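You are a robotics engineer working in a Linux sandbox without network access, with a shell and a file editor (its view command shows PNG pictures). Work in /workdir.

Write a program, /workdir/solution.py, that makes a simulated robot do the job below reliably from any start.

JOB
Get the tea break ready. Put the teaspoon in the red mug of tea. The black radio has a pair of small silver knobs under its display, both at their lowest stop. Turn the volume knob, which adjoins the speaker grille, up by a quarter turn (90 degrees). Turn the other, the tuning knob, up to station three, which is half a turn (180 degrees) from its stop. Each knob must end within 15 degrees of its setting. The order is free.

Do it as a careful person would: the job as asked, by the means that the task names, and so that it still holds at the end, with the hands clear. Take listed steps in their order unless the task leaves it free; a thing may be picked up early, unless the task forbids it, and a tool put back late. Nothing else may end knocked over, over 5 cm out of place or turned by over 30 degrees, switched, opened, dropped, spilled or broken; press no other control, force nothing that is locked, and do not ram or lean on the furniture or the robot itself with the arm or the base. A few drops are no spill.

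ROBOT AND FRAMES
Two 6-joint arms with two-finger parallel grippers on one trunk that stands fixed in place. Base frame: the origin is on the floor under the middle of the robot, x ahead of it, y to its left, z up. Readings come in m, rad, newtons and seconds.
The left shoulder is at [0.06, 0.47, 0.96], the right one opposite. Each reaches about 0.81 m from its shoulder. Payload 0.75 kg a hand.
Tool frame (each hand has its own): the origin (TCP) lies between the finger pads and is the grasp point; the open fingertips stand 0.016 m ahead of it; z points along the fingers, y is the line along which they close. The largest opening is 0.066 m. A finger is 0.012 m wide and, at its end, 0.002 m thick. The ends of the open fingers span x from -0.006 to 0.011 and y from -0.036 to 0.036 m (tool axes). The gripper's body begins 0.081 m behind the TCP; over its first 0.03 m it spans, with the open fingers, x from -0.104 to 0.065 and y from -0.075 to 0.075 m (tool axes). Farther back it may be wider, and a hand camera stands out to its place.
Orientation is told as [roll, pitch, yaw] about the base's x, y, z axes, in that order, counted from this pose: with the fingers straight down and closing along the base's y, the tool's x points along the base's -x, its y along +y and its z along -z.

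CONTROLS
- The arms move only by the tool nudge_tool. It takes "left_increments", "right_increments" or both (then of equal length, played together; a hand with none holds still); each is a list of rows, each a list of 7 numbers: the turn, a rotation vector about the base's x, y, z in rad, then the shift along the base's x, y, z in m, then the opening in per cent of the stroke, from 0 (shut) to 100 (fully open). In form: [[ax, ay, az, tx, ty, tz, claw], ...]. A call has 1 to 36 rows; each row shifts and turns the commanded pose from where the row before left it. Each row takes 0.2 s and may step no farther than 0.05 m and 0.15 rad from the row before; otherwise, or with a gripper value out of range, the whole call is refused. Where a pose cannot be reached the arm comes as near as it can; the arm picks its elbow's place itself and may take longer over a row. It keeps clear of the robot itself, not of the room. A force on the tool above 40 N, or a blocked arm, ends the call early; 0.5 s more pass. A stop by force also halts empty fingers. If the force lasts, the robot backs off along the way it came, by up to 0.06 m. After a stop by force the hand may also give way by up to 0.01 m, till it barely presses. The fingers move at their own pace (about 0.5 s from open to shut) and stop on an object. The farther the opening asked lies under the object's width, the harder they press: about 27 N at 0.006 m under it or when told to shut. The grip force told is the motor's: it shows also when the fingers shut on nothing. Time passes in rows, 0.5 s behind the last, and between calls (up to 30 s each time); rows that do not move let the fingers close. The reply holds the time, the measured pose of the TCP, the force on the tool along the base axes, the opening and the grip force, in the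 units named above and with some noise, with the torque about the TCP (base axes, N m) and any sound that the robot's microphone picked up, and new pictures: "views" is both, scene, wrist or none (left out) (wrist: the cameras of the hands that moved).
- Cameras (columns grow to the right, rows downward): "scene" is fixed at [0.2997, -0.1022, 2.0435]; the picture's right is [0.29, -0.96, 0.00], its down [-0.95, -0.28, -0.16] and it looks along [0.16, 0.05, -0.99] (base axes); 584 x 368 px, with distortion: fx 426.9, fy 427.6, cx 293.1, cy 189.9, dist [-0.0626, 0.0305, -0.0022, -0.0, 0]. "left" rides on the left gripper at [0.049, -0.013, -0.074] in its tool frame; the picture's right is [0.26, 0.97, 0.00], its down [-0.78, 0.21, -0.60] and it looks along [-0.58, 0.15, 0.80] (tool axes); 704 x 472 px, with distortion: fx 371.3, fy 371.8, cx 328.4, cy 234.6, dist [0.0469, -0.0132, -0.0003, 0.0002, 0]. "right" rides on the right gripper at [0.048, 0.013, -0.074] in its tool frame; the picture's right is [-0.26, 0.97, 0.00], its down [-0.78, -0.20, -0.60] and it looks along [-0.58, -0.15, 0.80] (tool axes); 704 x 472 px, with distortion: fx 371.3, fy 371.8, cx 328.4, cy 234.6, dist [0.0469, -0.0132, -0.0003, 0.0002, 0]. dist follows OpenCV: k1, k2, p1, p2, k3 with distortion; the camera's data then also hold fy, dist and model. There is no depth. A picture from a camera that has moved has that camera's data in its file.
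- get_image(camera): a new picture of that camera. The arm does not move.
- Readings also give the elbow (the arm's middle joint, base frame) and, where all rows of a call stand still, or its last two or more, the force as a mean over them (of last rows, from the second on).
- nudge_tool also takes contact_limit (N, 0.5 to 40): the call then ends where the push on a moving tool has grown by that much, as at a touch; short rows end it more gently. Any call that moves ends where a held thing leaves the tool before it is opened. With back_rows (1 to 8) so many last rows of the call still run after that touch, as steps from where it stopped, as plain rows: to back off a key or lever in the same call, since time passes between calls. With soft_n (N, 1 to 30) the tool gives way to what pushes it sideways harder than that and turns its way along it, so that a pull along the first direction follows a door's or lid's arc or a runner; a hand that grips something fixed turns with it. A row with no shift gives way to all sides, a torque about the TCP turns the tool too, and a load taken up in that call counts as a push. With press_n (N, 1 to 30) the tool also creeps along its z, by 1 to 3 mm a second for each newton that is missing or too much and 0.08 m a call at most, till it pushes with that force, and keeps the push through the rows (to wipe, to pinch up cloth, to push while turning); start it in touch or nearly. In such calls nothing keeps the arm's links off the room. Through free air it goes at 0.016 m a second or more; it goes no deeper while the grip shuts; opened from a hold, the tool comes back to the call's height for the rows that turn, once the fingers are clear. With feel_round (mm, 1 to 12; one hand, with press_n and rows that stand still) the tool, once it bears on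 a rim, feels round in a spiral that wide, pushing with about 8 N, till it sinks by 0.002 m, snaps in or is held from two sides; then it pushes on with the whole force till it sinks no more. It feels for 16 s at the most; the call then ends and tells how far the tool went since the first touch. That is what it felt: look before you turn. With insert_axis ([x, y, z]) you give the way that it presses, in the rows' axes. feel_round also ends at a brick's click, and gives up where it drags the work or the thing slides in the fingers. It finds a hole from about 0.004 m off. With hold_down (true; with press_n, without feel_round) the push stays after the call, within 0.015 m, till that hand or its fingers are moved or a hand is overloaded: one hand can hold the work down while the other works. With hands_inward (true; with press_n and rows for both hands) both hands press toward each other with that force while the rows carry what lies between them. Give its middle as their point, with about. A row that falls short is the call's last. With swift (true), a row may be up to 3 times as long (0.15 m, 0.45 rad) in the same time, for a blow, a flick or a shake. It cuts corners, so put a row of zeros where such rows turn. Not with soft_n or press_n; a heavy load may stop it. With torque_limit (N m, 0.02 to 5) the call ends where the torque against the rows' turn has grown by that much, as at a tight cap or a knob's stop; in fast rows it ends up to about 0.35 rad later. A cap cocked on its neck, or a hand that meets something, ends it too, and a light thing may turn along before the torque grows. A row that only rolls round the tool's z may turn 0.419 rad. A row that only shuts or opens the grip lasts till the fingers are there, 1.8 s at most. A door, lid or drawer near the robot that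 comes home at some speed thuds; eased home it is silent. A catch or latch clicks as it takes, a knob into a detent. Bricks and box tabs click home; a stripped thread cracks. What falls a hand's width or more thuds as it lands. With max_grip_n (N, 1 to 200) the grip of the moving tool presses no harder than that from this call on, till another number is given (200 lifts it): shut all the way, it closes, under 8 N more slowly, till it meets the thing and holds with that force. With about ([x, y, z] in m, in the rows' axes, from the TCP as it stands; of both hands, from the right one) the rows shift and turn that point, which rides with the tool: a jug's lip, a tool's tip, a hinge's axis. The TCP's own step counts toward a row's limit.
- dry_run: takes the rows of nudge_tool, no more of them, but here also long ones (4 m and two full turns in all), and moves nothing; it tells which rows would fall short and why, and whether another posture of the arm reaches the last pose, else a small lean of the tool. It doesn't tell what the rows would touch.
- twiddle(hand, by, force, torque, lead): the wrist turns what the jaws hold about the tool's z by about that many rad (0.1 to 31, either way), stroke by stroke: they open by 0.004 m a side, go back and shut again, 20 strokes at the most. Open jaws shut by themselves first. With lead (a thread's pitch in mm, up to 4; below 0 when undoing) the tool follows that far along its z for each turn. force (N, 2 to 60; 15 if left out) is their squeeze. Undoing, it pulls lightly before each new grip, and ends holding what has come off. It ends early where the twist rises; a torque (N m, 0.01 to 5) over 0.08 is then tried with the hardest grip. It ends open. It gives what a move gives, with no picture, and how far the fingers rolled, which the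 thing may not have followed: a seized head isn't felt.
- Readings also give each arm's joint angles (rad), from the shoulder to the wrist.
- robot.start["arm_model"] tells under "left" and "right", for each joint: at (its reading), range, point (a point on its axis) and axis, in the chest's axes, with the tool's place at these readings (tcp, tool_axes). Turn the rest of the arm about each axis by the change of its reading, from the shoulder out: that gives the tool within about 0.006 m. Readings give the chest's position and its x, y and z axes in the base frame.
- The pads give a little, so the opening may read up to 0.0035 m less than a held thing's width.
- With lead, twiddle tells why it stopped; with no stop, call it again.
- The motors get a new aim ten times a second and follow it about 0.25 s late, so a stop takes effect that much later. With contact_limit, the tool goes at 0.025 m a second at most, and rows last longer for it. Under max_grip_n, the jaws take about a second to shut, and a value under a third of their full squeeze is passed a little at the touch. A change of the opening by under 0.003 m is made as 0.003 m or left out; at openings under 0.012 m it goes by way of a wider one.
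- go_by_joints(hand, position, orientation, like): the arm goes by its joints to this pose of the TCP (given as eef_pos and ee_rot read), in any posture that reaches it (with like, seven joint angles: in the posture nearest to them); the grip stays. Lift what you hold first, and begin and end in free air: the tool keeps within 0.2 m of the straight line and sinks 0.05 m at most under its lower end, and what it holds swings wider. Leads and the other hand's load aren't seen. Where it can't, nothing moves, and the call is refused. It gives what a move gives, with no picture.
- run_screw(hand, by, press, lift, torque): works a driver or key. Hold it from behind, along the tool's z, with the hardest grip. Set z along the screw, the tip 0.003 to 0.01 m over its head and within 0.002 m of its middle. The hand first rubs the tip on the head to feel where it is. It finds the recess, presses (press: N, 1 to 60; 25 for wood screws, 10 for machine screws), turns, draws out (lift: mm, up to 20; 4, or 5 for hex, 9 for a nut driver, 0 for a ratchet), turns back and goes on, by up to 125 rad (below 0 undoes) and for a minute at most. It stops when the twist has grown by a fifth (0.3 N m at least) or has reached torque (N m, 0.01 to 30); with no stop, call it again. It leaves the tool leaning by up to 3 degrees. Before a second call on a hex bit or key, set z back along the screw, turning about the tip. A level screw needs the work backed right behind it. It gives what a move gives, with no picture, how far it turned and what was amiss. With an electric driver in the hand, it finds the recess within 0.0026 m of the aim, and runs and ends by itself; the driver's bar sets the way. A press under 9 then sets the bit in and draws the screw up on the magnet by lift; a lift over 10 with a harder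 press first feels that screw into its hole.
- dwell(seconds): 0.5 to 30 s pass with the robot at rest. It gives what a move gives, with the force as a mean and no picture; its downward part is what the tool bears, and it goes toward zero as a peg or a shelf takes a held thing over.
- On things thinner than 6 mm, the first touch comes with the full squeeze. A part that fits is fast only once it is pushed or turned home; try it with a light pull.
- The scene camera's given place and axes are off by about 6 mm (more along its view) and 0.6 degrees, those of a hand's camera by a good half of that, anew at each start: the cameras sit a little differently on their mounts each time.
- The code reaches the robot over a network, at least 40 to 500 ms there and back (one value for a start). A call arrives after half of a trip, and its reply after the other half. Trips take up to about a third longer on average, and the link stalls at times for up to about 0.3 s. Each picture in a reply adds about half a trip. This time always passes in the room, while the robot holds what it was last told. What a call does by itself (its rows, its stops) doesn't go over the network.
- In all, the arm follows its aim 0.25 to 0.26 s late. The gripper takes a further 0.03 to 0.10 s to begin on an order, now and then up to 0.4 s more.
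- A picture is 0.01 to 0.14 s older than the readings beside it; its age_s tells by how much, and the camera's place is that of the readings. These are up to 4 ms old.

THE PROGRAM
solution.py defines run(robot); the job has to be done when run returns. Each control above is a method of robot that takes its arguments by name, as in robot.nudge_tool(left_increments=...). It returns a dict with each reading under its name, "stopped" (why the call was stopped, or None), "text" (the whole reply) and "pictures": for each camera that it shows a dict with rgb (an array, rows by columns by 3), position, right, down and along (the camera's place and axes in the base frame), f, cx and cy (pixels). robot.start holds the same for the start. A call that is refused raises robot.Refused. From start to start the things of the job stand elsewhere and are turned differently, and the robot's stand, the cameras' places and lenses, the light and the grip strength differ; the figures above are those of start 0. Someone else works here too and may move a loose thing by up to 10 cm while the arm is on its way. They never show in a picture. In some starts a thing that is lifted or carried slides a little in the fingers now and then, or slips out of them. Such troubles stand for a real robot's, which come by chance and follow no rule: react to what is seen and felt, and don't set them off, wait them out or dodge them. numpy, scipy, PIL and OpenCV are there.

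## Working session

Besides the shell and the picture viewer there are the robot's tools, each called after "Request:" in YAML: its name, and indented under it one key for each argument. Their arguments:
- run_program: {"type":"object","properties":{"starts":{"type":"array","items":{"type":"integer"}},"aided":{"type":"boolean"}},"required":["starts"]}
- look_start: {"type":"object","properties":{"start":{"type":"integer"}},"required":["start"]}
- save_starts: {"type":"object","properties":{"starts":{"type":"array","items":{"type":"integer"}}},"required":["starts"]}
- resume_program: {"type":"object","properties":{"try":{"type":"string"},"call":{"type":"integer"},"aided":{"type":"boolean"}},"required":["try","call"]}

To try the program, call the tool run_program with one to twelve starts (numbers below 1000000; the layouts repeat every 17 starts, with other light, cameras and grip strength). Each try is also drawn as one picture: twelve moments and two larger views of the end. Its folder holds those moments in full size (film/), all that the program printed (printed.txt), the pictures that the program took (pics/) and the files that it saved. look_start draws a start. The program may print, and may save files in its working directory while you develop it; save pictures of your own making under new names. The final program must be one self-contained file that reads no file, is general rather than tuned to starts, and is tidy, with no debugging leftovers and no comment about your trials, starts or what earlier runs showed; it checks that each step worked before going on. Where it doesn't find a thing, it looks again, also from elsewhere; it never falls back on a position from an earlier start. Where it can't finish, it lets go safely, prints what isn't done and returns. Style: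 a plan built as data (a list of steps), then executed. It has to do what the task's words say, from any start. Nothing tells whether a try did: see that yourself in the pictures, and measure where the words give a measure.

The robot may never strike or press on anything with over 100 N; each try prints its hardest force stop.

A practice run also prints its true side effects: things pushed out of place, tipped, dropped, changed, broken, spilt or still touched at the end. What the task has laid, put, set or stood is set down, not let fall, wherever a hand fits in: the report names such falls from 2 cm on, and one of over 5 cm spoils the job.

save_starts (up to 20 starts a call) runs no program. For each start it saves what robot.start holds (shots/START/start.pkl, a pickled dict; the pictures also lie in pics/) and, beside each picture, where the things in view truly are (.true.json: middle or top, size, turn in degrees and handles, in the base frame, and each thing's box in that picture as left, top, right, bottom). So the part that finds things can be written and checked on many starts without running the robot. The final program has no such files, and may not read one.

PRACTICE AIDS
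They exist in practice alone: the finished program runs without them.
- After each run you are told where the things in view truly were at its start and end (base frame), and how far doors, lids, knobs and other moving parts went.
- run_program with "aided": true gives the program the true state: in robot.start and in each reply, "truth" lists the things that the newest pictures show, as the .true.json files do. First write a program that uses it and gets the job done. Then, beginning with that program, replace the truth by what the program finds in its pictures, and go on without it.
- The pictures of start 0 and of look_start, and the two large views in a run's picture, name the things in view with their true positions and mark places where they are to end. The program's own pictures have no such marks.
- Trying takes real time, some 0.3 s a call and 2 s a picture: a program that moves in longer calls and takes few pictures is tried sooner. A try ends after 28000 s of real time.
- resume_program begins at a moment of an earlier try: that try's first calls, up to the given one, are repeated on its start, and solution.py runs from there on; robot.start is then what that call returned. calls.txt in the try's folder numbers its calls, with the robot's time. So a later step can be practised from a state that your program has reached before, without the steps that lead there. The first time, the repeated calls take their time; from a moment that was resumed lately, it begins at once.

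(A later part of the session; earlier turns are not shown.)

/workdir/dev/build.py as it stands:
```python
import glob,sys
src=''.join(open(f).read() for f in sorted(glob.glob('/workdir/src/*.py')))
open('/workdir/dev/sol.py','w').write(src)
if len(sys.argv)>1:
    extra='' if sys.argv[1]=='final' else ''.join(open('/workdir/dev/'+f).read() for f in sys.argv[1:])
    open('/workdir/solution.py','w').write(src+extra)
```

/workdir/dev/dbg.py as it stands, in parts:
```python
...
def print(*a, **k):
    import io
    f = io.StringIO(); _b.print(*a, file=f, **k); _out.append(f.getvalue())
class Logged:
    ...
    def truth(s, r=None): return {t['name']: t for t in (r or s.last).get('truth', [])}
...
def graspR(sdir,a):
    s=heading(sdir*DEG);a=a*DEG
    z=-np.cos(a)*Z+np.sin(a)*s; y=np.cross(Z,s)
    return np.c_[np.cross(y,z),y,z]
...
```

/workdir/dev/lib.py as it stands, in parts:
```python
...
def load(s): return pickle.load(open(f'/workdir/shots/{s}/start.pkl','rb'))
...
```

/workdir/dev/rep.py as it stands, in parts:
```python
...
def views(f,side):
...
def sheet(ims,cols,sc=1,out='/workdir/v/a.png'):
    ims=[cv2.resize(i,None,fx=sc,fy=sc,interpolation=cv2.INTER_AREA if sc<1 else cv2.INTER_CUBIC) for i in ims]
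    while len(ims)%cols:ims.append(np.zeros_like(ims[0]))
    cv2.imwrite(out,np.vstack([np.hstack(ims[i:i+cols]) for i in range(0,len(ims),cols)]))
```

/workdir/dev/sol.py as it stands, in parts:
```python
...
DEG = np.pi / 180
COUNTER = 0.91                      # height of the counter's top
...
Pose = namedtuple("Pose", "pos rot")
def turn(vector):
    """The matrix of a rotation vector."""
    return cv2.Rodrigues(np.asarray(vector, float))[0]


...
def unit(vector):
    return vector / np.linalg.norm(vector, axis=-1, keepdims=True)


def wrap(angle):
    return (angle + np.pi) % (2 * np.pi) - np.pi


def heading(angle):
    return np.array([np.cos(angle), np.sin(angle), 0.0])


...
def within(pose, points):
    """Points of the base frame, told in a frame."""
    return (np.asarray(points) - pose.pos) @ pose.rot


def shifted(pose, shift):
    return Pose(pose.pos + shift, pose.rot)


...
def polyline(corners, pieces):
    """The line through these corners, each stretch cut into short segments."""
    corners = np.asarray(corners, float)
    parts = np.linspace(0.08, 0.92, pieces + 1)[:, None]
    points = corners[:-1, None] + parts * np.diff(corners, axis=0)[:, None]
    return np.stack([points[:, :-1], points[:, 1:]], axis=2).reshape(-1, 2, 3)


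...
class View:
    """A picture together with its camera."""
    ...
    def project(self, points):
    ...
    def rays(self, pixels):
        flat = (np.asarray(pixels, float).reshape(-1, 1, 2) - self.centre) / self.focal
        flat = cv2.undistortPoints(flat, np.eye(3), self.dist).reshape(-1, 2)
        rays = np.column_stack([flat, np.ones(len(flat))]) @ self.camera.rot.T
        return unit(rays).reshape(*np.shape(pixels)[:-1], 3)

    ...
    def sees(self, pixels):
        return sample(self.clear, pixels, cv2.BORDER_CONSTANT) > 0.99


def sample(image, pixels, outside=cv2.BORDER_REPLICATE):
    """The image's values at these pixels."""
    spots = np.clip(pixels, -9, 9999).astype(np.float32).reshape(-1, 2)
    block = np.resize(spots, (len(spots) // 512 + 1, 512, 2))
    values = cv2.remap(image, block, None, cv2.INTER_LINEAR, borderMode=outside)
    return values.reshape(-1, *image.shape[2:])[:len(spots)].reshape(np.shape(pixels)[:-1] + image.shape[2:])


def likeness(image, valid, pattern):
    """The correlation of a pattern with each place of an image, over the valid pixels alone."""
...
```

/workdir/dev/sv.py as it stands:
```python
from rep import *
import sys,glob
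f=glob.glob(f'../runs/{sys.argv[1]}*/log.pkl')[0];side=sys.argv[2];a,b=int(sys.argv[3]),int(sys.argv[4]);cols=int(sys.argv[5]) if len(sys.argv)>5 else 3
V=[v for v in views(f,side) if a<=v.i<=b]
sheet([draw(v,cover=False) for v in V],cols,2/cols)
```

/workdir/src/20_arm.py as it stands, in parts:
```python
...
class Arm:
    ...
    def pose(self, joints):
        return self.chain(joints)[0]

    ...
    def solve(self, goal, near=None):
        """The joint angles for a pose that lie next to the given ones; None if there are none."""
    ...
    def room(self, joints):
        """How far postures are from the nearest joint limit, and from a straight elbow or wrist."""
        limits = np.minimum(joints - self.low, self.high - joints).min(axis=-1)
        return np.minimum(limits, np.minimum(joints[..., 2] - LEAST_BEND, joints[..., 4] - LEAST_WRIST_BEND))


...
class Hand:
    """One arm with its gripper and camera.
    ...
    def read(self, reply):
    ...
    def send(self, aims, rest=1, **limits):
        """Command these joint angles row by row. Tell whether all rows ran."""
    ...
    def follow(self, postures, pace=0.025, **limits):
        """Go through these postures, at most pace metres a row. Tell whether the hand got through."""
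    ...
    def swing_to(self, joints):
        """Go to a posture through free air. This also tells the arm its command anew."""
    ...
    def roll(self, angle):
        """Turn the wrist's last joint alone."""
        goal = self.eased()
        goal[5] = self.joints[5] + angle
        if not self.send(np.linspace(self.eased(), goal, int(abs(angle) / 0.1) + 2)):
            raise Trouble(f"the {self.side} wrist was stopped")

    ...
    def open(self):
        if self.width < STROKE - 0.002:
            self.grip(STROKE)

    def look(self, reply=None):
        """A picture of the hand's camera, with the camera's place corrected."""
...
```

View /workdir/v/a.png

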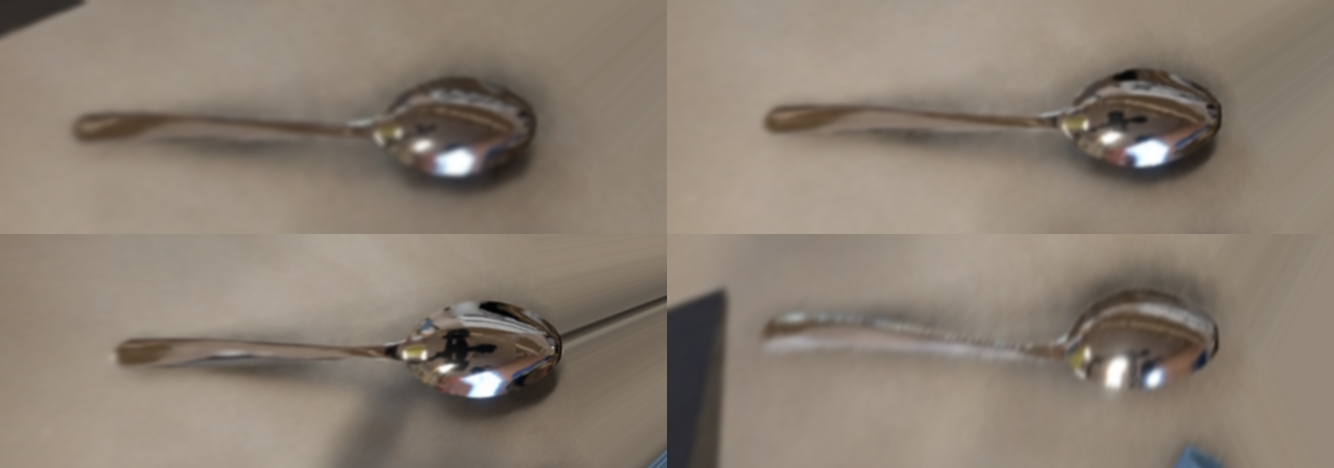

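```bash
cd /workdir/dev; cat > x9.py <<'E'
def aimcam(h,view_dir,target,rng,px=(340,130),up=Z):
    # tool pose that puts target at pixel px, at this range, looking along view_dir
    v=h.look() if not hasattr(h,'v0') else h.v0
    if not hasattr(h,'v0'): h.v0=v;h.cam=within(h.pose,v.camera.pos);h.ray=lambda p,R=h.pose.rot:v.rays(np.array(p,float))@R
    r=h.ray(px);d=unit(np.array(view_dir,float))
    R=Rotation.align_vectors([d,up],[r,-X],weights=[1000,1])[0].as_matrix()
    return Pose(np.array(target)-rng*d-R@h.cam,R)
@logged
def run(robot):
    L=Hand(robot,'left');L.look(robot.start)
    T=robot.truth()['teaspoon'];c=np.array(T['centre']);s=heading(T['yaw']*DEG);t=np.cross(Z,s)
    def go(p):
        q=L.arm.solve(p);print('room',L.arm.room(q),q,p.pos)
        return q
    L.swing_to(go(Pose(np.array([.3,.2,1.1]),graspR(-50,15))))
    # top views
    for d,up,rng in (([0,0,-1],[1,-.4,0],.16),([.3,-.3,-1],[1,-1,0],.16),([0,-.6,-1],[0,-1,0],.16)):
        p=aimcam(L,d,c,rng,up=np.array(up,float));L.follow([go(p)]);L.look()
    L.go(Pose(np.array([.25,.15,1.05]),graspR(-20,25)))
    for d,rng in (([1,0,-.5],.19),([1,-.1,-.2],.2)):
        p=aimcam(L,d,c,rng);L.follow([go(p)]);L.look()
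    L.go(Pose(np.array([.3,.15,1.03]),graspR(-50,25)))
    # touch tests
    L.opening=.025
    for k,spot in enumerate(([.34,.22],[.47,.08],[.42,.13])):
        R=graspR(-45,20)
        L.go(Pose(np.array([*spot,1.0]),R));L.go(Pose(np.array([*spot,.965]),R))
        z=.965;z0=None
        for i in range(22):
            z-=.003
            a=L.arm.solve(shifted(L.arm.pose(L.aim),-.003*Z),L.aim)
            ok=L.send([a],rest=1)
            print(k,i,'aim %.1f z %.1f'%(L.arm.pose(L.aim).pos[2]*1000,L.pose.pos[2]*1000),L.force.round(1),((L.joints-L.aim)*1000).round(0))
            if not ok or L.pose.pos[2]-L.arm.pose(L.aim).pos[2]>.008:break
        L.look()
        L.go(Pose(np.array([*spot,1.0]),R))
E
python3 build.py dbg.py x9.py
```

```text
(no output)
```

Request:
run_program:
  starts: [12]
  aided: true

```text
start 12: the program ran to its end; ended at 91 s after 74 calls; force stops 0; side effects: none; picture: runs/017_start12/film.png
truly, at the start (base frame, m): teaspoon middle [0.364, 0.096, 0.917], turned 94.0 degrees; red mug middle [0.397, -0.055, 0.958], turned -14.0 degrees; site radio volume knob middle [0.771, -0.302, 0.966], turned to 0.0 degrees (shut 0.0, open 270.0); site radio tuning knob middle [0.771, -0.349, 0.966], turned to 0.0 degrees (shut 0.0, open 270.0); blue mug middle [0.438, 0.486, 0.958], turned -130.0 degrees; lid middle [0.51, -0.25, 0.998], turned -90.0 degrees; biscuit tin middle [0.51, -0.25, 0.952], turned -90.0 degrees; milk mug middle [0.59, 0.481, 0.965], turned -90.0 degrees; yellow mug middle [0.456, 0.202, 0.958], turned -70.0 degrees; kettle switch middle [0.634, 0.412, 0.948], turned to 0.0 degrees (shut 0.0, open 14.0); bread slice middle [0.41, -0.49, 0.917]; kettle lid middle [0.731, 0.464, 1.125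], turned to -0.0 degrees (shut 0.0, open 82.0)
truly, at the end (base frame, m): teaspoon middle [0.364, 0.096, 0.917], turned 94.0 degrees; red mug middle [0.397, -0.055, 0.958], turned -14.0 degrees; site radio volume knob middle [0.771, -0.302, 0.966], turned to 0.0 degrees (shut 0.0, open 270.0); site radio tuning knob middle [0.771, -0.349, 0.966], turned to 0.0 degrees (shut 0.0, open 270.0); yellow mug middle [0.457, 0.202, 0.958], turned -70.0 degrees; blue dish cloth middle [0.61, 0.17, 0.913], its own corners [[0.55, 0.231, 0.911], [0.549, 0.226, 0.913], [0.552, 0.225, 0.914], [0.556, 0.23, 0.916]], 26% lying open; lid middle [0.51, -0.25, 0.998], turned -90.0 degrees; biscuit tin middle [0.51, -0.25, 0.952], turned -90.0 degrees; kettle switch middle [0.634, 0.412, 0.948], turned to 0.0 degrees (shut 0.0, open 14.0); blue mug middle [0.438, 0.486, 0.958], turned -130.0 degrees; fan heater middle [0.79, 0.07, 1.036], turned -90.0 degrees; milk mug middle [0.59, 0.481, 0.965], turned -90.0 degrees; fan heater heat dial middle [0.79, 0.005, 1.144], turned to 0.0 degrees (shut 0.0, open 120.0); bread slice middle [0.41, -0.49, 0.917]; kettle middle [0.73, 0.436, 1.024], turned -90.0 degrees
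truly, parts that move: site radio volume knob turns from 0 (shut) to 270 (open) degrees: 0 at the start, 0 to 0 on the way, 0 at the end; site radio tuning knob turns from 0 (shut) to 270 (open) degrees: 0 at the start, 0 to 0 on the way, 0 at the end; kettle switch turns from 0 (shut) to 14 (open) degrees: 0 at the start, 0 to 0 on the way, 0 at the end; kettle lid turns from 0 (shut) to 82 (open) degrees: -0 at the start, -0 to -0 on the way, -0 at the end; fan heater heat dial turns from 0 (shut) to 120 (open) degrees: 0 at the start, 0 to 0 on the way, 0 at the end
calls 75
```

```bash
cd /workdir/dev; cut -c1-110 ../runs/017_start12/dbg.txt; python3 sv.py 017 left 2 100 3
```

```text
room 0.7976324995594588 [ 0.84  -0.16   1.639  0.009  1.401 -0.034] [0.3 0.2 1.1]
room 0.1600056557738458 [0.761 0.807 0.61  0.27  1.988 0.479] [0.39  0.089 0.984]
room 0.7814433949293347 [0.83  0.388 1.278 0.127 1.418 0.025] [0.365 0.1   0.989]
room 0.781008420458875 [ 0.772  0.379  1.306  0.23   1.418 -0.842] [0.367 0.108 0.988]
room 0.7597128879601329 [ 1.31   0.087  1.918 -0.873  0.96   1.718] [0.289 0.099 0.984]
room 0.7742861844468123 [ 1.45   0.092  2.153 -1.317  0.974  2.139] [0.265 0.109 0.964]
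0 0 aim 958.5 z 958.1 [ 0.5 -1.9  6.3] [-2. -1.  1.  6.  2. -8.]
0 1 aim 955.5 z 955.2 [ 0.6 -1.5  6.2] [-2.  1. -1.  6.  3. -8.]
0 2 aim 952.5 z 952.4 [ 0.9 -2.6  6.9] [-2. -1.  2.  6.  1. -8.]
0 3 aim 949.5 z 949.3 [ 0.3 -1.8  6.4] [-2. -1.  1.  6.  1. -8.]
0 4 aim 946.5 z 946.5 [ 0.5 -1.8  6.4] [-3.  0. -1.  7.  2. -9.]
0 5 aim 943.5 z 943.7 [ 0.4 -1.8  6.8] [-2. -2.  1.  6.  3. -8.]
0 6 aim 940.5 z 940.3 [ 0.2 -2.4  5.8] [-3. -1.  2.  7.  1. -9.]
0 7 aim 937.5 z 937.4 [ 0.9 -2.2  6.6] [-2.  0. -0.  6.  2. -8.]
0 8 aim 934.5 z 934.4 [ 0.2 -1.   6.8] [ -3.  -1.   1.   7.   2. -10.]
0 9 aim 931.5 z 931.3 [ 1.8 -1.9  6.4] [ -3.  -1.   2.   7.   1. -10.]
0 10 aim 928.5 z 928.7 [ 1.1 -2.   5.9] [-3. -0. -1.  7.  3. -9.]
0 11 aim 925.5 z 927.7 [ 1.2  0.4 14.5] [ -3.  -4.  -3.   7.   6. -10.]
0 12 aim 922.5 z 927.6 [-1.9  2.2 19.2] [ -3. -13.  -2.   6.   7. -11.]
0 13 aim 919.5 z 927.6 [-4.5  5.  24.2] [ -3. -20.  -4.   6.  11. -13.]
1 0 aim 988.4 z 967.5 [ 14.6 -12.7   3. ] [-3. 39. -5.  1. 10. -0.]
1 1 aim 985.4 z 965.9 [ 12.3 -12.3   3.5] [-2. 37. -6. -0. 10.  3.]
1 2 aim 982.4 z 963.7 [ 12.9 -12.5   2.4] [-2. 35. -5. -2.  9.  4.]
1 3 aim 979.4 z 961.0 [ 11.9 -11.4   3.7] [-2. 34. -4. -0.  7.  3.]
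1 4 aim 976.4 z 958.9 [ 10.8 -10.9   3.9] [-3. 31. -1.  1.  7.  0.]
1 5 aim 973.4 z 957.3 [10.6 -8.6  3.3] [-2. 29. -3.  1.  8.  1.]
1 6 aim 970.4 z 956.3 [ 9.4 -9.6  4.6] [-2. 29. -7.  1.  8.  1.]
1 7 aim 967.4 z 954.6 [ 8.8 -7.7  4. ] [ -2.  28. -10.   1.  12.   1.]
1 8 aim 964.4 z 952.2 [ 7.4 -7.   2.9] [-2. 24. -6.  1.  9.  1.]
1 9 aim 961.4 z 949.6 [ 7.6 -7.7  3.7] [-2. 23. -6.  1. 10.  1.]
1 10 aim 958.4 z 948.6 [ 6.6 -5.8  4.7] [-2. 21. -7.  1.  9.  1.]
1 11 aim 955.4 z 946.3 [ 5.1 -5.9  4.8] [-2. 19. -7.  1. 10.  1.]
1 12 aim 952.4 z 943.5 [ 5.5 -5.3  4.1] [-2. 17. -3.  1.  7.  1.]
1 13 aim 949.4 z 941.2 [ 5.7 -5.2  4.7] [-2. 16. -3.  1.  8.  1.]
1 14 aim 946.4 z 941.0 [ 3.4 -2.4  6.1] [-2. 13. -7.  1. 10.  1.]
1 15 aim 943.4 z 938.6 [ 3.7 -3.6  6.1] [-2. 11. -5.  1. 10.  1.]
1 16 aim 940.4 z 936.4 [ 2.7 -3.4  5.7] [-2.  9. -5.  1.  9.  3.]
1 17 aim 937.4 z 934.2 [ 2.4 -2.2  5.9] [-2.  7. -3.  1.  8.  1.]
1 18 aim 934.4 z 931.1 [ 2.7 -2.6  5.4] [-2.  7. -4.  1.  8.  1.]
1 19 aim 931.4 z 928.2 [-0.8  1.1  6.2] [-2.  6. -1.  1.  7.  1.]
1 20 aim 928.4 z 928.0 [ 5.4 -5.2 14.6] [-2.  2. -5.  1. 12.  1.]
1 21 aim 925.4 z 928.0 [ 3.2 -2.8 15.9] [-1. -3. -5. -1. 12.  3.]
2 0 aim 964.4 z 962.4 [ 2.8 -2.2  6.3] [-1.  6. -4.  1.  3. -3.]
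2 1 aim 961.4 z 959.0 [ 2.5 -1.8  5.7] [-1.  5.  0.  1.  1. -2.]
2 2 aim 958.4 z 955.8 [ 1.7 -2.   6.3] [-1.  7. -3.  1.  4. -2.]
2 3 aim 955.4 z 952.1 [ 1.  -3.2  6.4] [-1.  7. -0.  1.  1. -2.]
2 4 aim 952.4 z 949.6 [ 1.5 -0.9  6.1] [-1.  7. -1.  1.  0. -2.]
2 5 aim 949.4 z 946.8 [ 2.2 -1.8  5.6] [-1.  5.  1.  1.  2. -3.]
2 6 aim 946.4 z 944.2 [ 1.4 -1.2  5. ] [-1.  5. -0.  1.  1. -3.]
2 7 aim 943.5 z 940.2 [ 1.7 -2.   5.2] [-1.  7. -0.  1. -1. -3.]
2 8 aim 940.5 z 938.9 [ 3.7 -4.2  9.3] [-1.  5. -3. -0.  1. -2.]
2 9 aim 937.5 z 939.2 [ 4.6 -6.3 13.5] [ 1.  1. -6. -5. -1.  0.]
2 10 aim 934.5 z 939.5 [ 4.6 -7.2 16.6] [ 2. -4. -9. -7.  0.  1.]
2 11 aim 931.5 z 939.8 [ 4.6 -6.4 18.8] [  3.  -8. -13.  -7.   1.  -1.]
```

View /workdir/v/a.png

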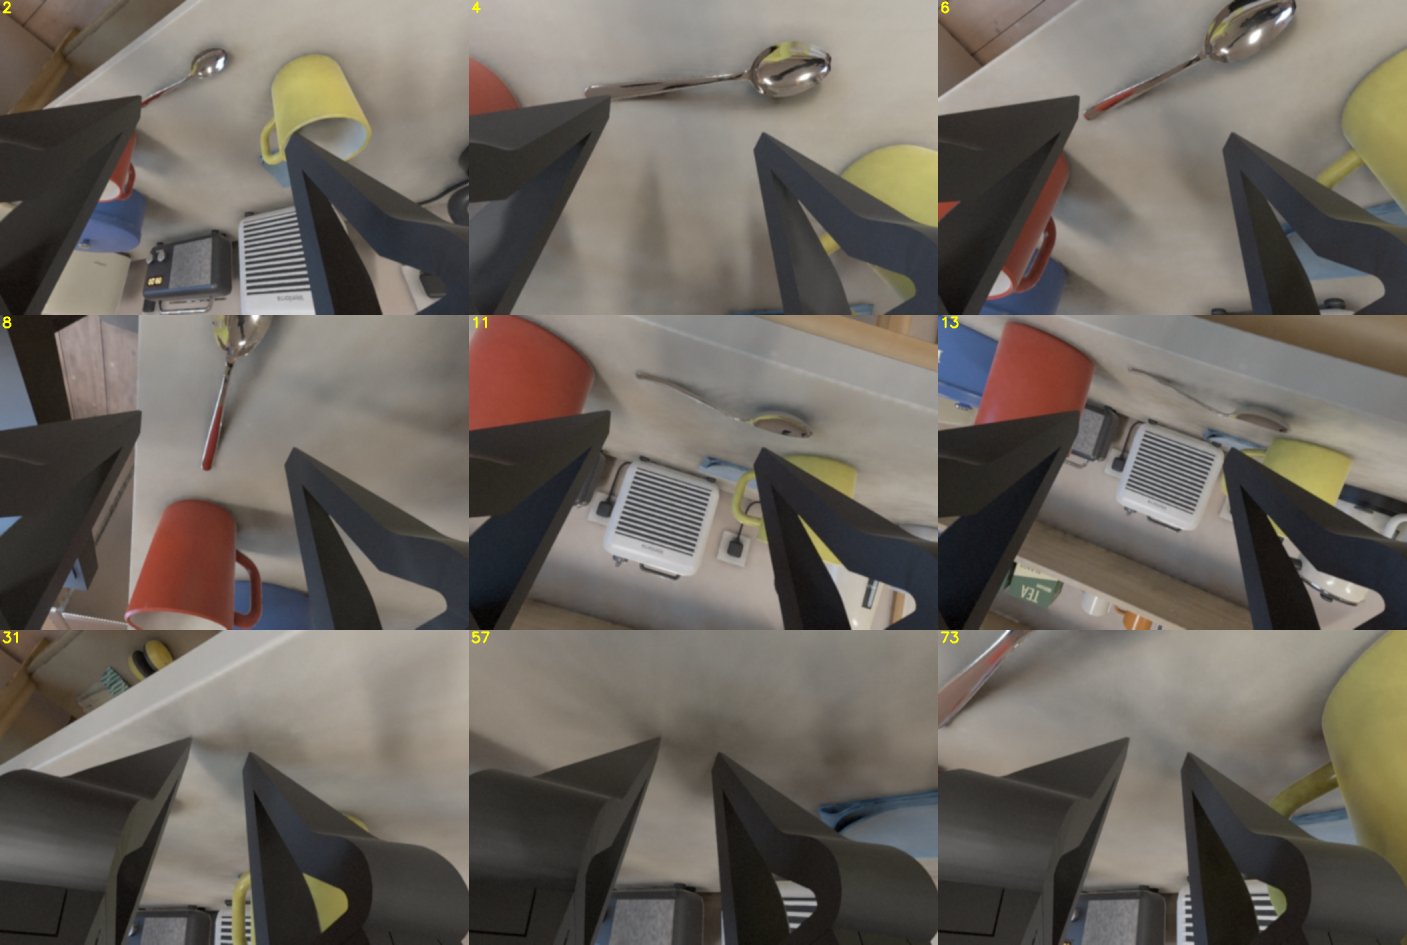

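```bash
cd /workdir/dev; python3 - <<'E'
from rep import *
from sol import *
V={v.i:v for v in views('../runs/017_start12/log.pkl','left')}
s=heading(94*DEG);t=np.cross(Z,s);c=np.array([.364,.096,.91])
ims=[]
for i,ax,mid in ((4,t,.007*Z),(11,Z,0*Z),(13,Z,0*Z)):
    v=V[i]
    a,b=np.meshgrid(np.arange(-.09,.09,.00015),np.arange(.03,-.025,-.00015))
    W=c+mid+a[...,None]*s+b[...,None]*ax
    im=sample(v.rgb,v.project(W))[...,::-1]
    if ax is Z: im=(im-np.median(im))*2.5+140
    im=np.clip(im,0,255).astype(np.uint8).copy()
    for k in range(-9,9):cv2.line(im,(int((k*.01+.09)/.00015),0),(int((k*.01+.09)/.00015),12),(0,255,255),1)
    for k in range(-2,4):cv2.line(im,(0,int((.03-k*.01)/.00015)),(14+10*(k==0),int((.03-k*.01)/.00015)),(0,255,255),1)
    ims.append(im);print(within(Pose(c,np.c_[s,t,Z]),v.camera.pos)*1000)
sheet(ims,1)
E
```

```text
[ -0.7  -0.7 161.9]
[ 11.8 169.3  86.7]
[ 32.8 193.9  50.3]
```

View /workdir/v/a.png

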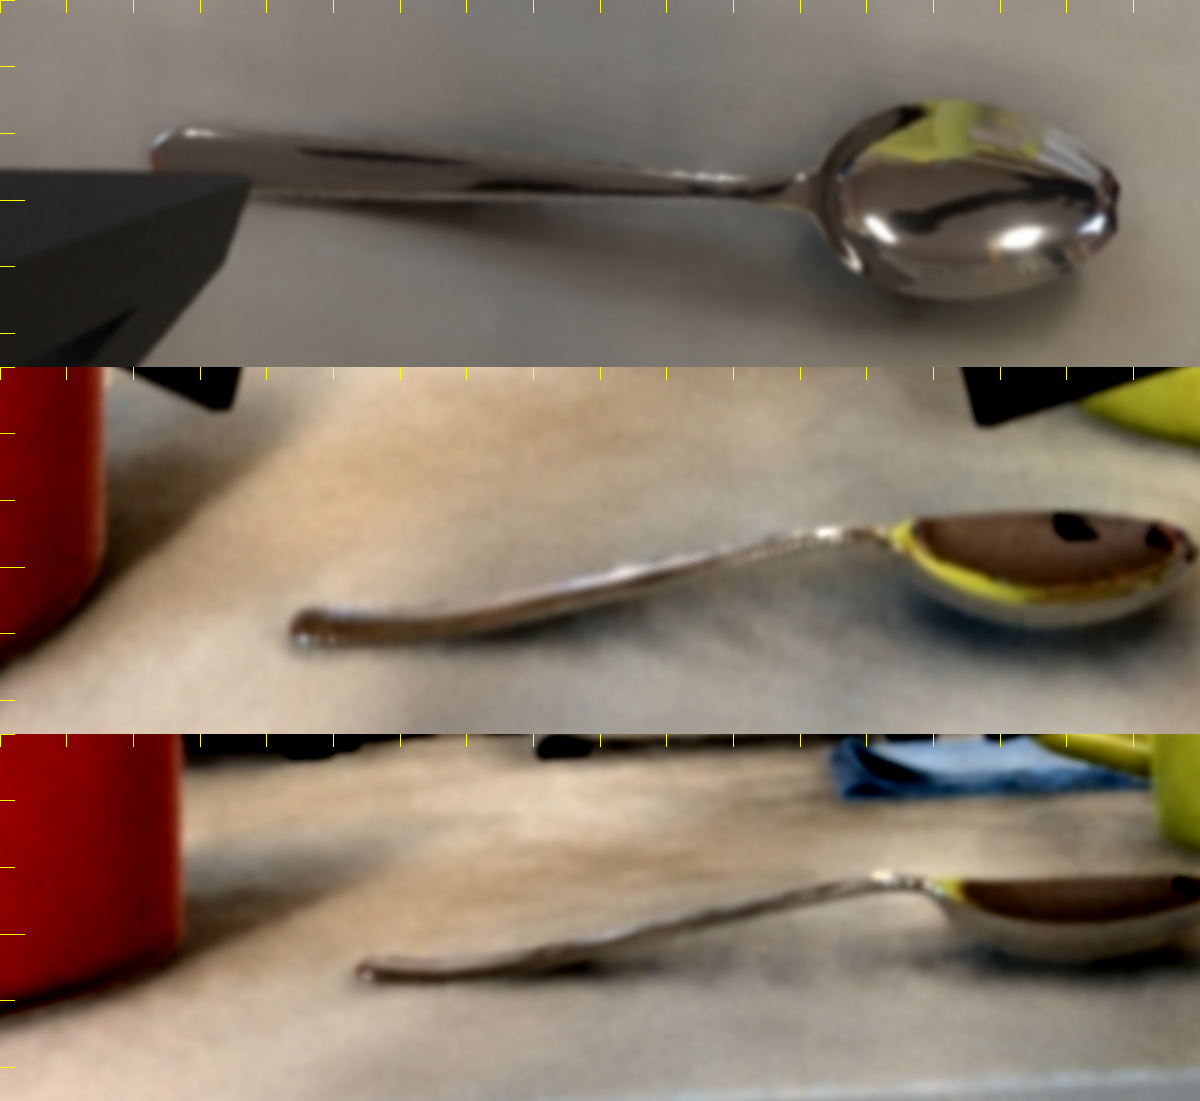

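```bash
cd /workdir
cat > src/60_table_eye.py <<'E'


# ---------------------------------------------------------------- seeing the spoon and the mugs

# The spoon's frame: its origin lies on the counter under its middle, x points to the bowl, z up.
SPOON_SIDE = np.array([[-70, 1.5, 2], [-68, 3.7, 2], [-63, 5, 2], [-48, 4.6, 2], [-19, 3.2, 7.5], [10, 1.9, 13],
                       [21, 2.1, 12], [27, 5.2, 11], [31, 9.8, 10.5], [38, 13.5, 10.5], [47, 14.5, 10.5],
                       [56, 12.8, 10.5], [64, 8.7, 10.5], [68.5, 4.2, 10.5], [70, 1, 10.5]]) / 1000
MUG_RADIUS, MUG_MOUTH, MUG_HEIGHT, MUG_DEPTH = 0.04, 0.0365, 0.095, 0.088
TIN_RADIUS, TIN_HEIGHT = 0.1, 0.09
WORK_AREA = (np.array([0.45, 0.05, COUNTER]), 0.45)     # its middle, and how far it reaches from there


def spoon_line(x):
    """Points on the spoon's middle line."""
    return np.stack([x, 0 * x, np.interp(x, SPOON_SIDE[:, 0], SPOON_SIDE[:, 2])], axis=-1)


def spoon_outline():
    corners = np.vstack([SPOON_SIDE * [1, -1, 1], SPOON_SIDE[::-1], SPOON_SIDE[:1] * [1, -1, 1]])
    return np.vstack([polyline([a, b], int(np.linalg.norm(b - a) / 0.003) + 1) for a, b in zip(corners, corners[1:])])


def level_grid(centre, span, cell, yaw=0.0):
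    """A square of points round a centre. Its columns count along the heading yaw, its rows to the left of it."""
    steps = np.arange(-int(span / cell), int(span / cell) + 1) * cell
    return centre + steps[None, :, None] * heading(yaw) + steps[:, None, None] * heading(yaw + np.pi / 2)


def roughness(view):
    """From 0 where the picture is plain to 1 where it has sharp detail."""
    shade = np.log(view.rgb + 20)
    slope = np.hypot(cv2.Sobel(shade, -1, 1, 0), cv2.Sobel(shade, -1, 0, 1)).mean(axis=2) / 8
    return np.tanh((slope / 0.03) ** 2)


def guess_spoons(view, centre, span, yaws, lifts=(0.0,)):
    """Poses where the picture looks like a spoon on a plain counter, each with its score, best first."""
    cell = 0.0025
    x, y = np.meshgrid(np.arange(-33, 34) * cell, np.arange(-10, 11) * cell)
    blur = np.linalg.norm(centre - view.camera.pos) / view.focal[0]
    half = np.interp(x, SPOON_SIDE[:, 0], SPOON_SIDE[:, 1] + blur, left=-1, right=-1)
    pattern = cv2.GaussianBlur(np.clip((half - np.abs(y)) / cell + 0.5, 0, 1), (0, 0), 0.7)
    rough = cv2.GaussianBlur(roughness(view), (0, 0), 0.7 * cell / blur)
    found = []
    for yaw in yaws:
        for lift in lifts:
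            grid = level_grid(centre + lift * Z, span + 0.085, cell, yaw)
            pixels = view.project(grid + 0.007 * Z)
            scores = likeness(sample(rough, pixels), view.sees(pixels), pattern)
            spots = grid[10:-10, 33:-33]
            scores[np.linalg.norm(spots - centre, axis=-1) > span] = -1
            best = np.unravel_index(scores.argmax(), scores.shape)
            found.append((scores[best], Pose(spots[best], turn(Z * yaw))))
    return sorted(found, key=lambda f: -f[0])


def find_rounds(view, radius, height):
    """The places on the counter of things whose top is a circle of this size, each with its score, best first."""
    cell = 0.0025
    grid = level_grid(WORK_AREA[0] + height * Z, WORK_AREA[1] + 0.1, cell)
    down, right = np.gradient(sample(np.log(view.rgb + 20), view.project(grid)), axis=(0, 1))
    score = np.zeros(grid.shape[:2])
    for cos, sin, _ in map(heading, np.arange(48) * np.pi / 24):
        across = np.linalg.norm(right * cos + down * sin, axis=2) - 2 * np.linalg.norm(down * cos - right * sin, axis=2)
        across = cv2.dilate(np.tanh(np.maximum(across, 0) / 0.05), np.ones((2, 2)))
        score += ndimage.shift(across, -np.array([sin, cos]) * radius / cell, order=0) / 48
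    peaks = (score == ndimage.maximum_filter(score, int(2 * radius / cell))) & (score > 0.3)
    return sorted(zip(score[peaks], grid[peaks] - height * Z), key=lambda f: -f[0])
E
cd dev; python3 build.py; cat > t_scene.py <<'E'
from lib import *
import sol,sys,time
from sol import DEG
np.set_printoptions(precision=0,suppress=True,linewidth=200)
def axis(t): return np.array(t['centre'])-.0195*sol.heading(t['yaw']*DEG)
for s in map(int,sys.argv[1:]):
    st=load(s);v=sol.View(st['pictures']['scene']);T={}
    for k in range(s%17,57,17):T.update(truth(k))
    t0=time.time()
    G=sol.guess_spoons(v,*sol.WORK_AREA,np.arange(0,360,6)*DEG);t1=time.time()
    c=np.array(T['teaspoon']['centre']);y=T['teaspoon']['yaw']
    good=lambda p:np.linalg.norm((p.pos-c)[:2])<.03 and abs(sol.wrap(np.arctan2(p.rot[1,0],p.rot[0,0])-y*DEG))<15*DEG
    g=[x for x in G if good(x[1])];b=[x for x in G if np.linalg.norm((x[1].pos-c)[:2])>.04]
    print(s,'spoon %.2f other %.2f'%(g[0][0] if g else 0,b[0][0]),(g[0][1].pos-c)[:2]*1000 if g else None,end=' | ')
    R=sol.find_rounds(v,.04,.095)
    names={n:axis(T[n]) for n in ('red mug','yellow mug','blue mug','milk mug') if n in T}
    for sc,p in R[:6]:
        n=[n for n in names if np.linalg.norm((names[n]-p)[:2])<.03]
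        print('%s %.2f'%(n[0][:3] if n else '?',sc),end=' ')
    R=sol.find_rounds(v,.1,.09)
    print('| tin',['%.2f%s'%(sc,'*'*int(np.linalg.norm((T['biscuit tin']['centre']-p)[:2])<.03)) for sc,p in R[:3]],'%.1f %.1f'%(t1-t0,time.time()-t1))
E
python3 t_scene.py $(seq 0 16)
```

```text
0 spoon 0.69 other 0.74 [12.  9.] | yel 0.97 red 0.92 ? 0.70 ? 0.67 ? 0.63 ? 0.58 | tin ['0.98*', '0.56', '0.53'] 1.5 1.1
1 spoon 0.00 other 0.73 None | red 0.97 yel 0.96 ? 0.72 ? 0.69 ? 0.62 ? 0.62 | tin ['0.99*', '0.56', '0.51'] 1.5 1.0
2 spoon 0.75 other 0.74 [13. 15.] | red 0.98 yel 0.95 ? 0.69 ? 0.68 ? 0.68 ? 0.64 | tin ['0.94*', '0.55', '0.51'] 1.3 1.0
3 spoon 0.72 other 0.72 [ 6. -6.] | red 1.00 ? 0.71 ? 0.70 ? 0.69 yel 0.67 ? 0.64 | tin ['0.92*', '0.54', '0.51'] 1.3 1.0
4 spoon 0.76 other 0.74 [3. 0.] | red 0.96 blu 0.95 yel 0.93 mil 0.91 ? 0.84 ? 0.71 | tin ['0.88*', '0.65', '0.49'] 1.3 0.9
5 spoon 0.71 other 0.71 [ -3. -11.] | red 0.99 yel 0.95 ? 0.77 ? 0.69 ? 0.67 ? 0.65 | tin ['0.95*', '0.59', '0.53'] 1.3 1.0
6 spoon 0.74 other 0.74 [11. 10.] | red 0.99 yel 0.99 ? 0.77 ? 0.76 ? 0.73 ? 0.73 | tin ['0.78*', '0.73', '0.54'] 1.3 0.9
7 spoon 0.00 other 0.72 None | red 0.97 yel 0.95 ? 0.85 ? 0.68 ? 0.66 ? 0.63 | tin ['0.86*', '0.53', '0.48'] 1.3 0.8
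8 spoon 0.00 other 0.72 None | red 0.99 blu 0.92 yel 0.92 mil 0.79 ? 0.67 ? 0.66 | tin ['0.81*', '0.65', '0.55'] 1.2 0.9
9 spoon 0.74 other 0.70 [-1. -1.] | yel 0.96 red 0.93 ? 0.85 ? 0.70 ? 0.64 ? 0.64 | tin ['0.86*', '0.66', '0.58'] 1.3 0.9
10 spoon 0.72 other 0.71 [9. 6.] | red 0.98 yel 0.96 ? 0.75 ? 0.72 ? 0.65 ? 0.62 | tin ['0.91*', '0.57', '0.55'] 1.3 0.9
11 spoon 0.60 other 0.74 [-4.  7.] | mil 0.98 yel 0.97 red 0.96 ? 0.81 ? 0.61 ? 0.60 | tin ['0.77*', '0.59', '0.53'] 1.2 0.9
12 spoon 0.00 other 0.74 None | red 1.00 blu 0.97 yel 0.94 mil 0.94 ? 0.69 ? 0.68 | tin ['0.91*', '0.64', '0.57'] 1.3 0.9
13 spoon 0.62 other 0.73 [15.  1.] | yel 0.97 red 0.97 ? 0.93 ? 0.80 blu 0.69 ? 0.62 | tin ['0.82*', '0.65', '0.52'] 1.3 0.9
14 spoon 0.69 other 0.74 [-16.   2.] | red 0.96 yel 0.96 ? 0.87 ? 0.66 ? 0.64 ? 0.64 | tin ['0.95*', '0.60', '0.52'] 1.3 0.9
15 spoon 0.73 other 0.76 [13. -3.] | yel 0.97 red 0.97 ? 0.86 ? 0.70 ? 0.68 ? 0.66 | tin ['0.94*', '0.63', '0.53'] 1.2 0.8
16 spoon 0.64 other 0.75 [-0. 14.] | red 0.98 yel 0.97 mil 0.93 ? 0.85 blu 0.75 ? 0.68 | tin ['0.78*', '0.64', '0.54'] 1.3 0.9
```

```bash
cd /workdir/dev; python3 - <<'E'
from lib import *
import sol,rep
ims=[]
for s in (1,7,8,12,13,16):
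    v=sol.View(load(s)['pictures']['scene'])
    g=sol.level_grid(np.array([.48,.05,.917]),.33,.002,-np.pi/2)[::-1][40:-30];px=v.project(g)
    ims+=[sol.sample(v.rgb,px)[...,::-1].astype(np.uint8),cv2.cvtColor((sol.sample(sol.roughness(v),px)*255).astype(np.uint8),8)]
rep.sheet(ims,4)
E
```

```text
(no output)
```

View /workdir/v/a.png

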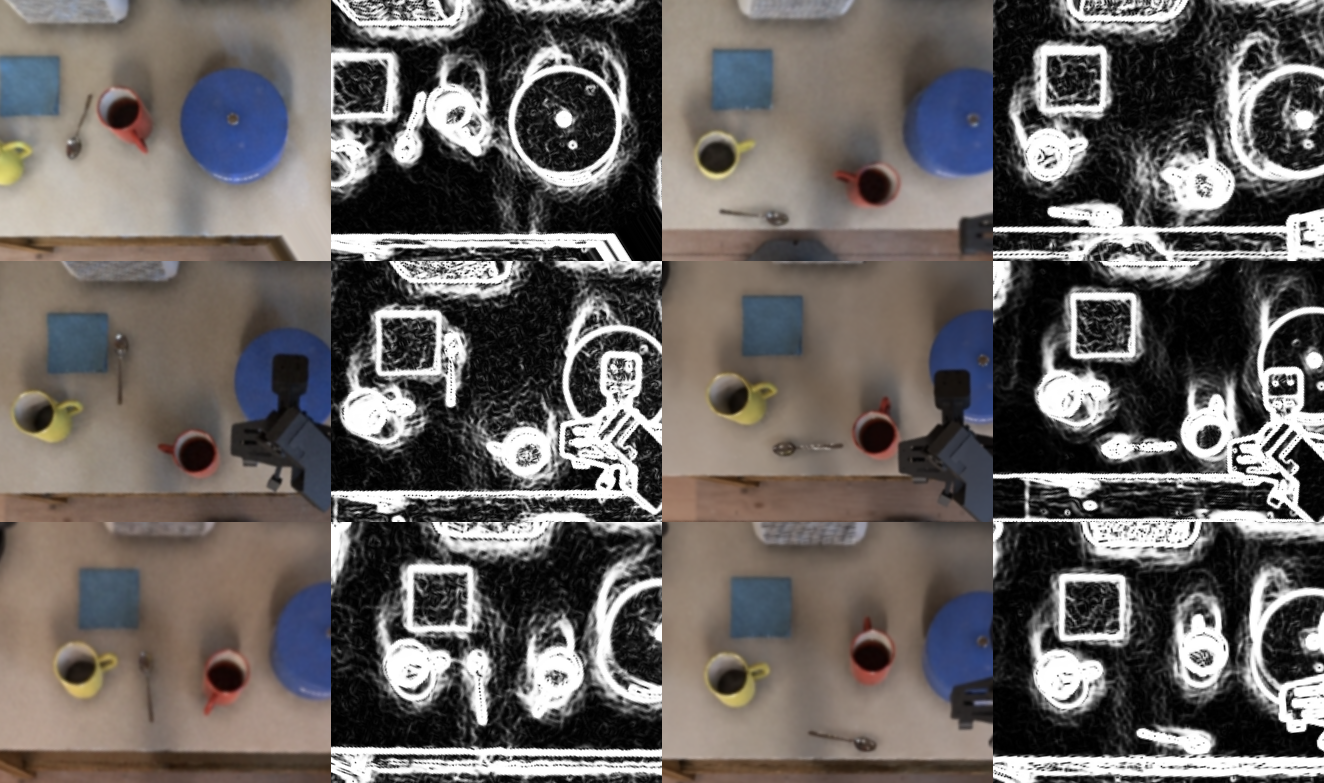

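```bash
cd /workdir; python3 - <<'E'
p='src/60_table_eye.py';s=open(p).read()
a=s.index('def roughness(view):');b=s.index('def find_rounds(')
s=s[:a]+'''def standing_out(image, inside, outside):
    """From 0 to 1: how much a strip along the rows differs from its two sides, where these are alike."""
    left, right = np.roll(image, outside, axis=0), np.roll(image, -outside, axis=0)
    strip = np.mean([np.abs(np.roll(image, row, axis=0) - (left + right) / 2) for row in inside], axis=0)
    return np.tanh(np.maximum((strip - 0.7 * np.abs(left - right)) @ np.ones(3, np.float32) / 3 - 0.02, 0) / 0.1)


def guess_spoons(view, centre, span, yaws, lifts=(0.0,)):
    """Poses where the picture shows a thin strip that ends in a wide one, each with its score, best first."""
    cell, shade, found = 0.0025, np.log(view.rgb + 20), []

    def along(strip, start, end):
        return np.roll(cv2.blur(strip, (round((end - start) / cell), 1)), -round((start + end) / 2 / cell), axis=1)

    for yaw in yaws:
        for lift in lifts:
            grid = level_grid(centre + lift * Z, span + 0.1, cell, yaw)
            pixels = view.project(grid + 0.007 * Z)
            top, seen = sample(shade, pixels), view.sees(pixels)
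            thin, wide = standing_out(top, (-1, 0, 1), 4) * seen, standing_out(top, (-4, -2, 0, 2, 4), 8) * seen
            handle = along(thin, -0.065, 0.01) - 0.3 * along(thin, -0.095, -0.078)
            bowl = along(wide, 0.032, 0.062) - 0.5 * along(wide, 0.078, 0.092) - 0.5 * along(wide, -0.06, 0.0)
            scores = np.sqrt(np.maximum(handle, 0) * np.maximum(bowl, 0)) * (np.linalg.norm(grid - centre, axis=2) < span)
            best = np.unravel_index(scores.argmax(), scores.shape)
            found.append((scores[best], Pose(grid[best], turn(Z * yaw))))
    return sorted(found, key=lambda f: -f[0])


'''+s[b:]
open(p,'w').write(s)
E
cd dev; python3 build.py; sed -i 's/^    R=sol.find_rounds(v,.04,.095)/    print(b[0][1].pos[:2]*100,"%.1f"%(t1-t0));continue\n&/' t_scene.py; python3 t_scene.py $(seq 0 33)
```

```text
0 spoon 0.74 other 0.92 [11. 12.] | [87. -9.] 1.5
1 spoon 0.84 other 0.94 [6. 3.] | [82. -7.] 1.4
2 spoon 0.70 other 0.96 [ 9. 12.] | [ 87. -10.] 1.3
3 spoon 0.73 other 0.75 [ 6. -6.] | [ 79. -22.] 1.3
4 spoon 0.77 other 0.87 [0. 1.] | [ 85. -16.] 1.3
5 spoon 0.72 other 0.98 [ -1. -10.] | [ 82. -10.] 1.3
6 spoon 0.70 other 0.95 [ 5. 10.] | [ 83. -16.] 1.4
7 spoon 0.69 other 0.67 [16.  5.] | [20. 15.] 1.4
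8 spoon 0.00 other 0.92 None | [ 82. -16.] 1.4
9 spoon 0.75 other 0.86 [ 1. -1.] | [ 87. -11.] 1.4
10 spoon 0.75 other 0.95 [7. 2.] | [ 84. -10.] 1.4
11 spoon 0.66 other 0.69 [-8.  6.] | [ 36. -38.] 1.4
12 spoon 0.72 other 0.68 [-6. -8.] | [ 38. -17.] 1.4
13 spoon 0.69 other 0.84 [21. -6.] | [25. -2.] 1.4
14 spoon 0.74 other 0.81 [-13.   2.] | [28. 10.] 1.4
15 spoon 0.74 other 0.77 [15.  0.] | [31.  5.] 1.4
16 spoon 0.74 other 0.77 [-2.  7.] | [ 24. -23.] 1.5
17 spoon 0.71 other 0.72 [ 17. -14.] | [ 34. -39.] 1.4
18 spoon 0.77 other 0.96 [-8. -6.] | [78. -4.] 1.4
19 spoon 0.73 other 0.77 [-10.   5.] | [79. 29.] 1.4
20 spoon 0.74 other 0.89 [-2.  1.] | [90.  4.] 1.4
21 spoon 0.73 other 0.65 [3. 3.] | [20. -2.] 1.4
22 spoon 0.73 other 0.97 [11. -9.] | [81. -6.] 1.4
23 spoon 0.68 other 0.78 [-9. -3.] | [ 25. -26.] 1.4
24 spoon 0.00 other 0.96 None | [ 81. -18.] 1.5
25 spoon 0.64 other 0.92 [ 2. -1.] | [ 79. -16.] 1.5
26 spoon 0.75 other 0.72 [-3.  2.] | [20. -3.] 1.5
27 spoon 0.72 other 0.88 [-11. -10.] | [19. 15.] 1.5
28 spoon 0.70 other 0.76 [-13.  -0.] | [ 79. -14.] 1.4
29 spoon 0.66 other 0.66 [-4.  2.] | [29. 22.] 1.3
30 spoon 0.69 other 0.77 [12.  8.] | [ 25. -25.] 1.3
31 spoon 0.00 other 0.70 None | [21. 15.] 1.3
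32 spoon 0.74 other 0.74 [-5.  5.] | [ 11. -10.] 1.4
33 spoon 0.00 other 0.93 None | [ 79. -19.] 1.4
```

```bash
cd /workdir/dev; cat > e17.py <<'E'
from lib import *
import sol,rep,sys
from scipy import ndimage
ims=[]
for s in map(int,sys.argv[1:]):
    v=sol.View(load(s)['pictures']['scene'])
    cell=.004
    g=sol.level_grid(np.array([.48,.05,.91]),.4,cell,-np.pi/2)[::-1][25:-25];px=v.project(g)
    top=sol.sample(v.rgb,px);sh=np.log(top+20)
    mid=(np.abs(g[...,0]-.48)<.17)&(np.abs(g[...,1]-.15)<.25)
    d=sh-np.median(sh[mid],axis=0);b=d.mean(2);ch=np.linalg.norm(d-b[...,None],axis=2)
    ok=(ch<.11)&(b>-.6)&(b<.45)
    sl=np.linalg.norm(np.array(np.gradient(sh,axis=(0,1))),axis=(0,3))
    ok2=ok&(sl<.11)
    lab,n=ndimage.label(ndimage.binary_opening(ok2,iterations=1));big=lab==np.bincount(lab[mid&(lab>0)]).argmax()
    im=top[...,::-1].astype(np.uint8).copy();m=im.copy();m[ok]=(0,0,160);m[ok2]=(160,0,0);m[big]=(0,200,0)
    cv2.putText(im,str(s),(2,14),0,.5,(0,255,255));ims+=[im,m]
rep.sheet(ims,8,.9)
E
python3 e17.py $(seq 0 2 55)
```

```text
(no output)
```

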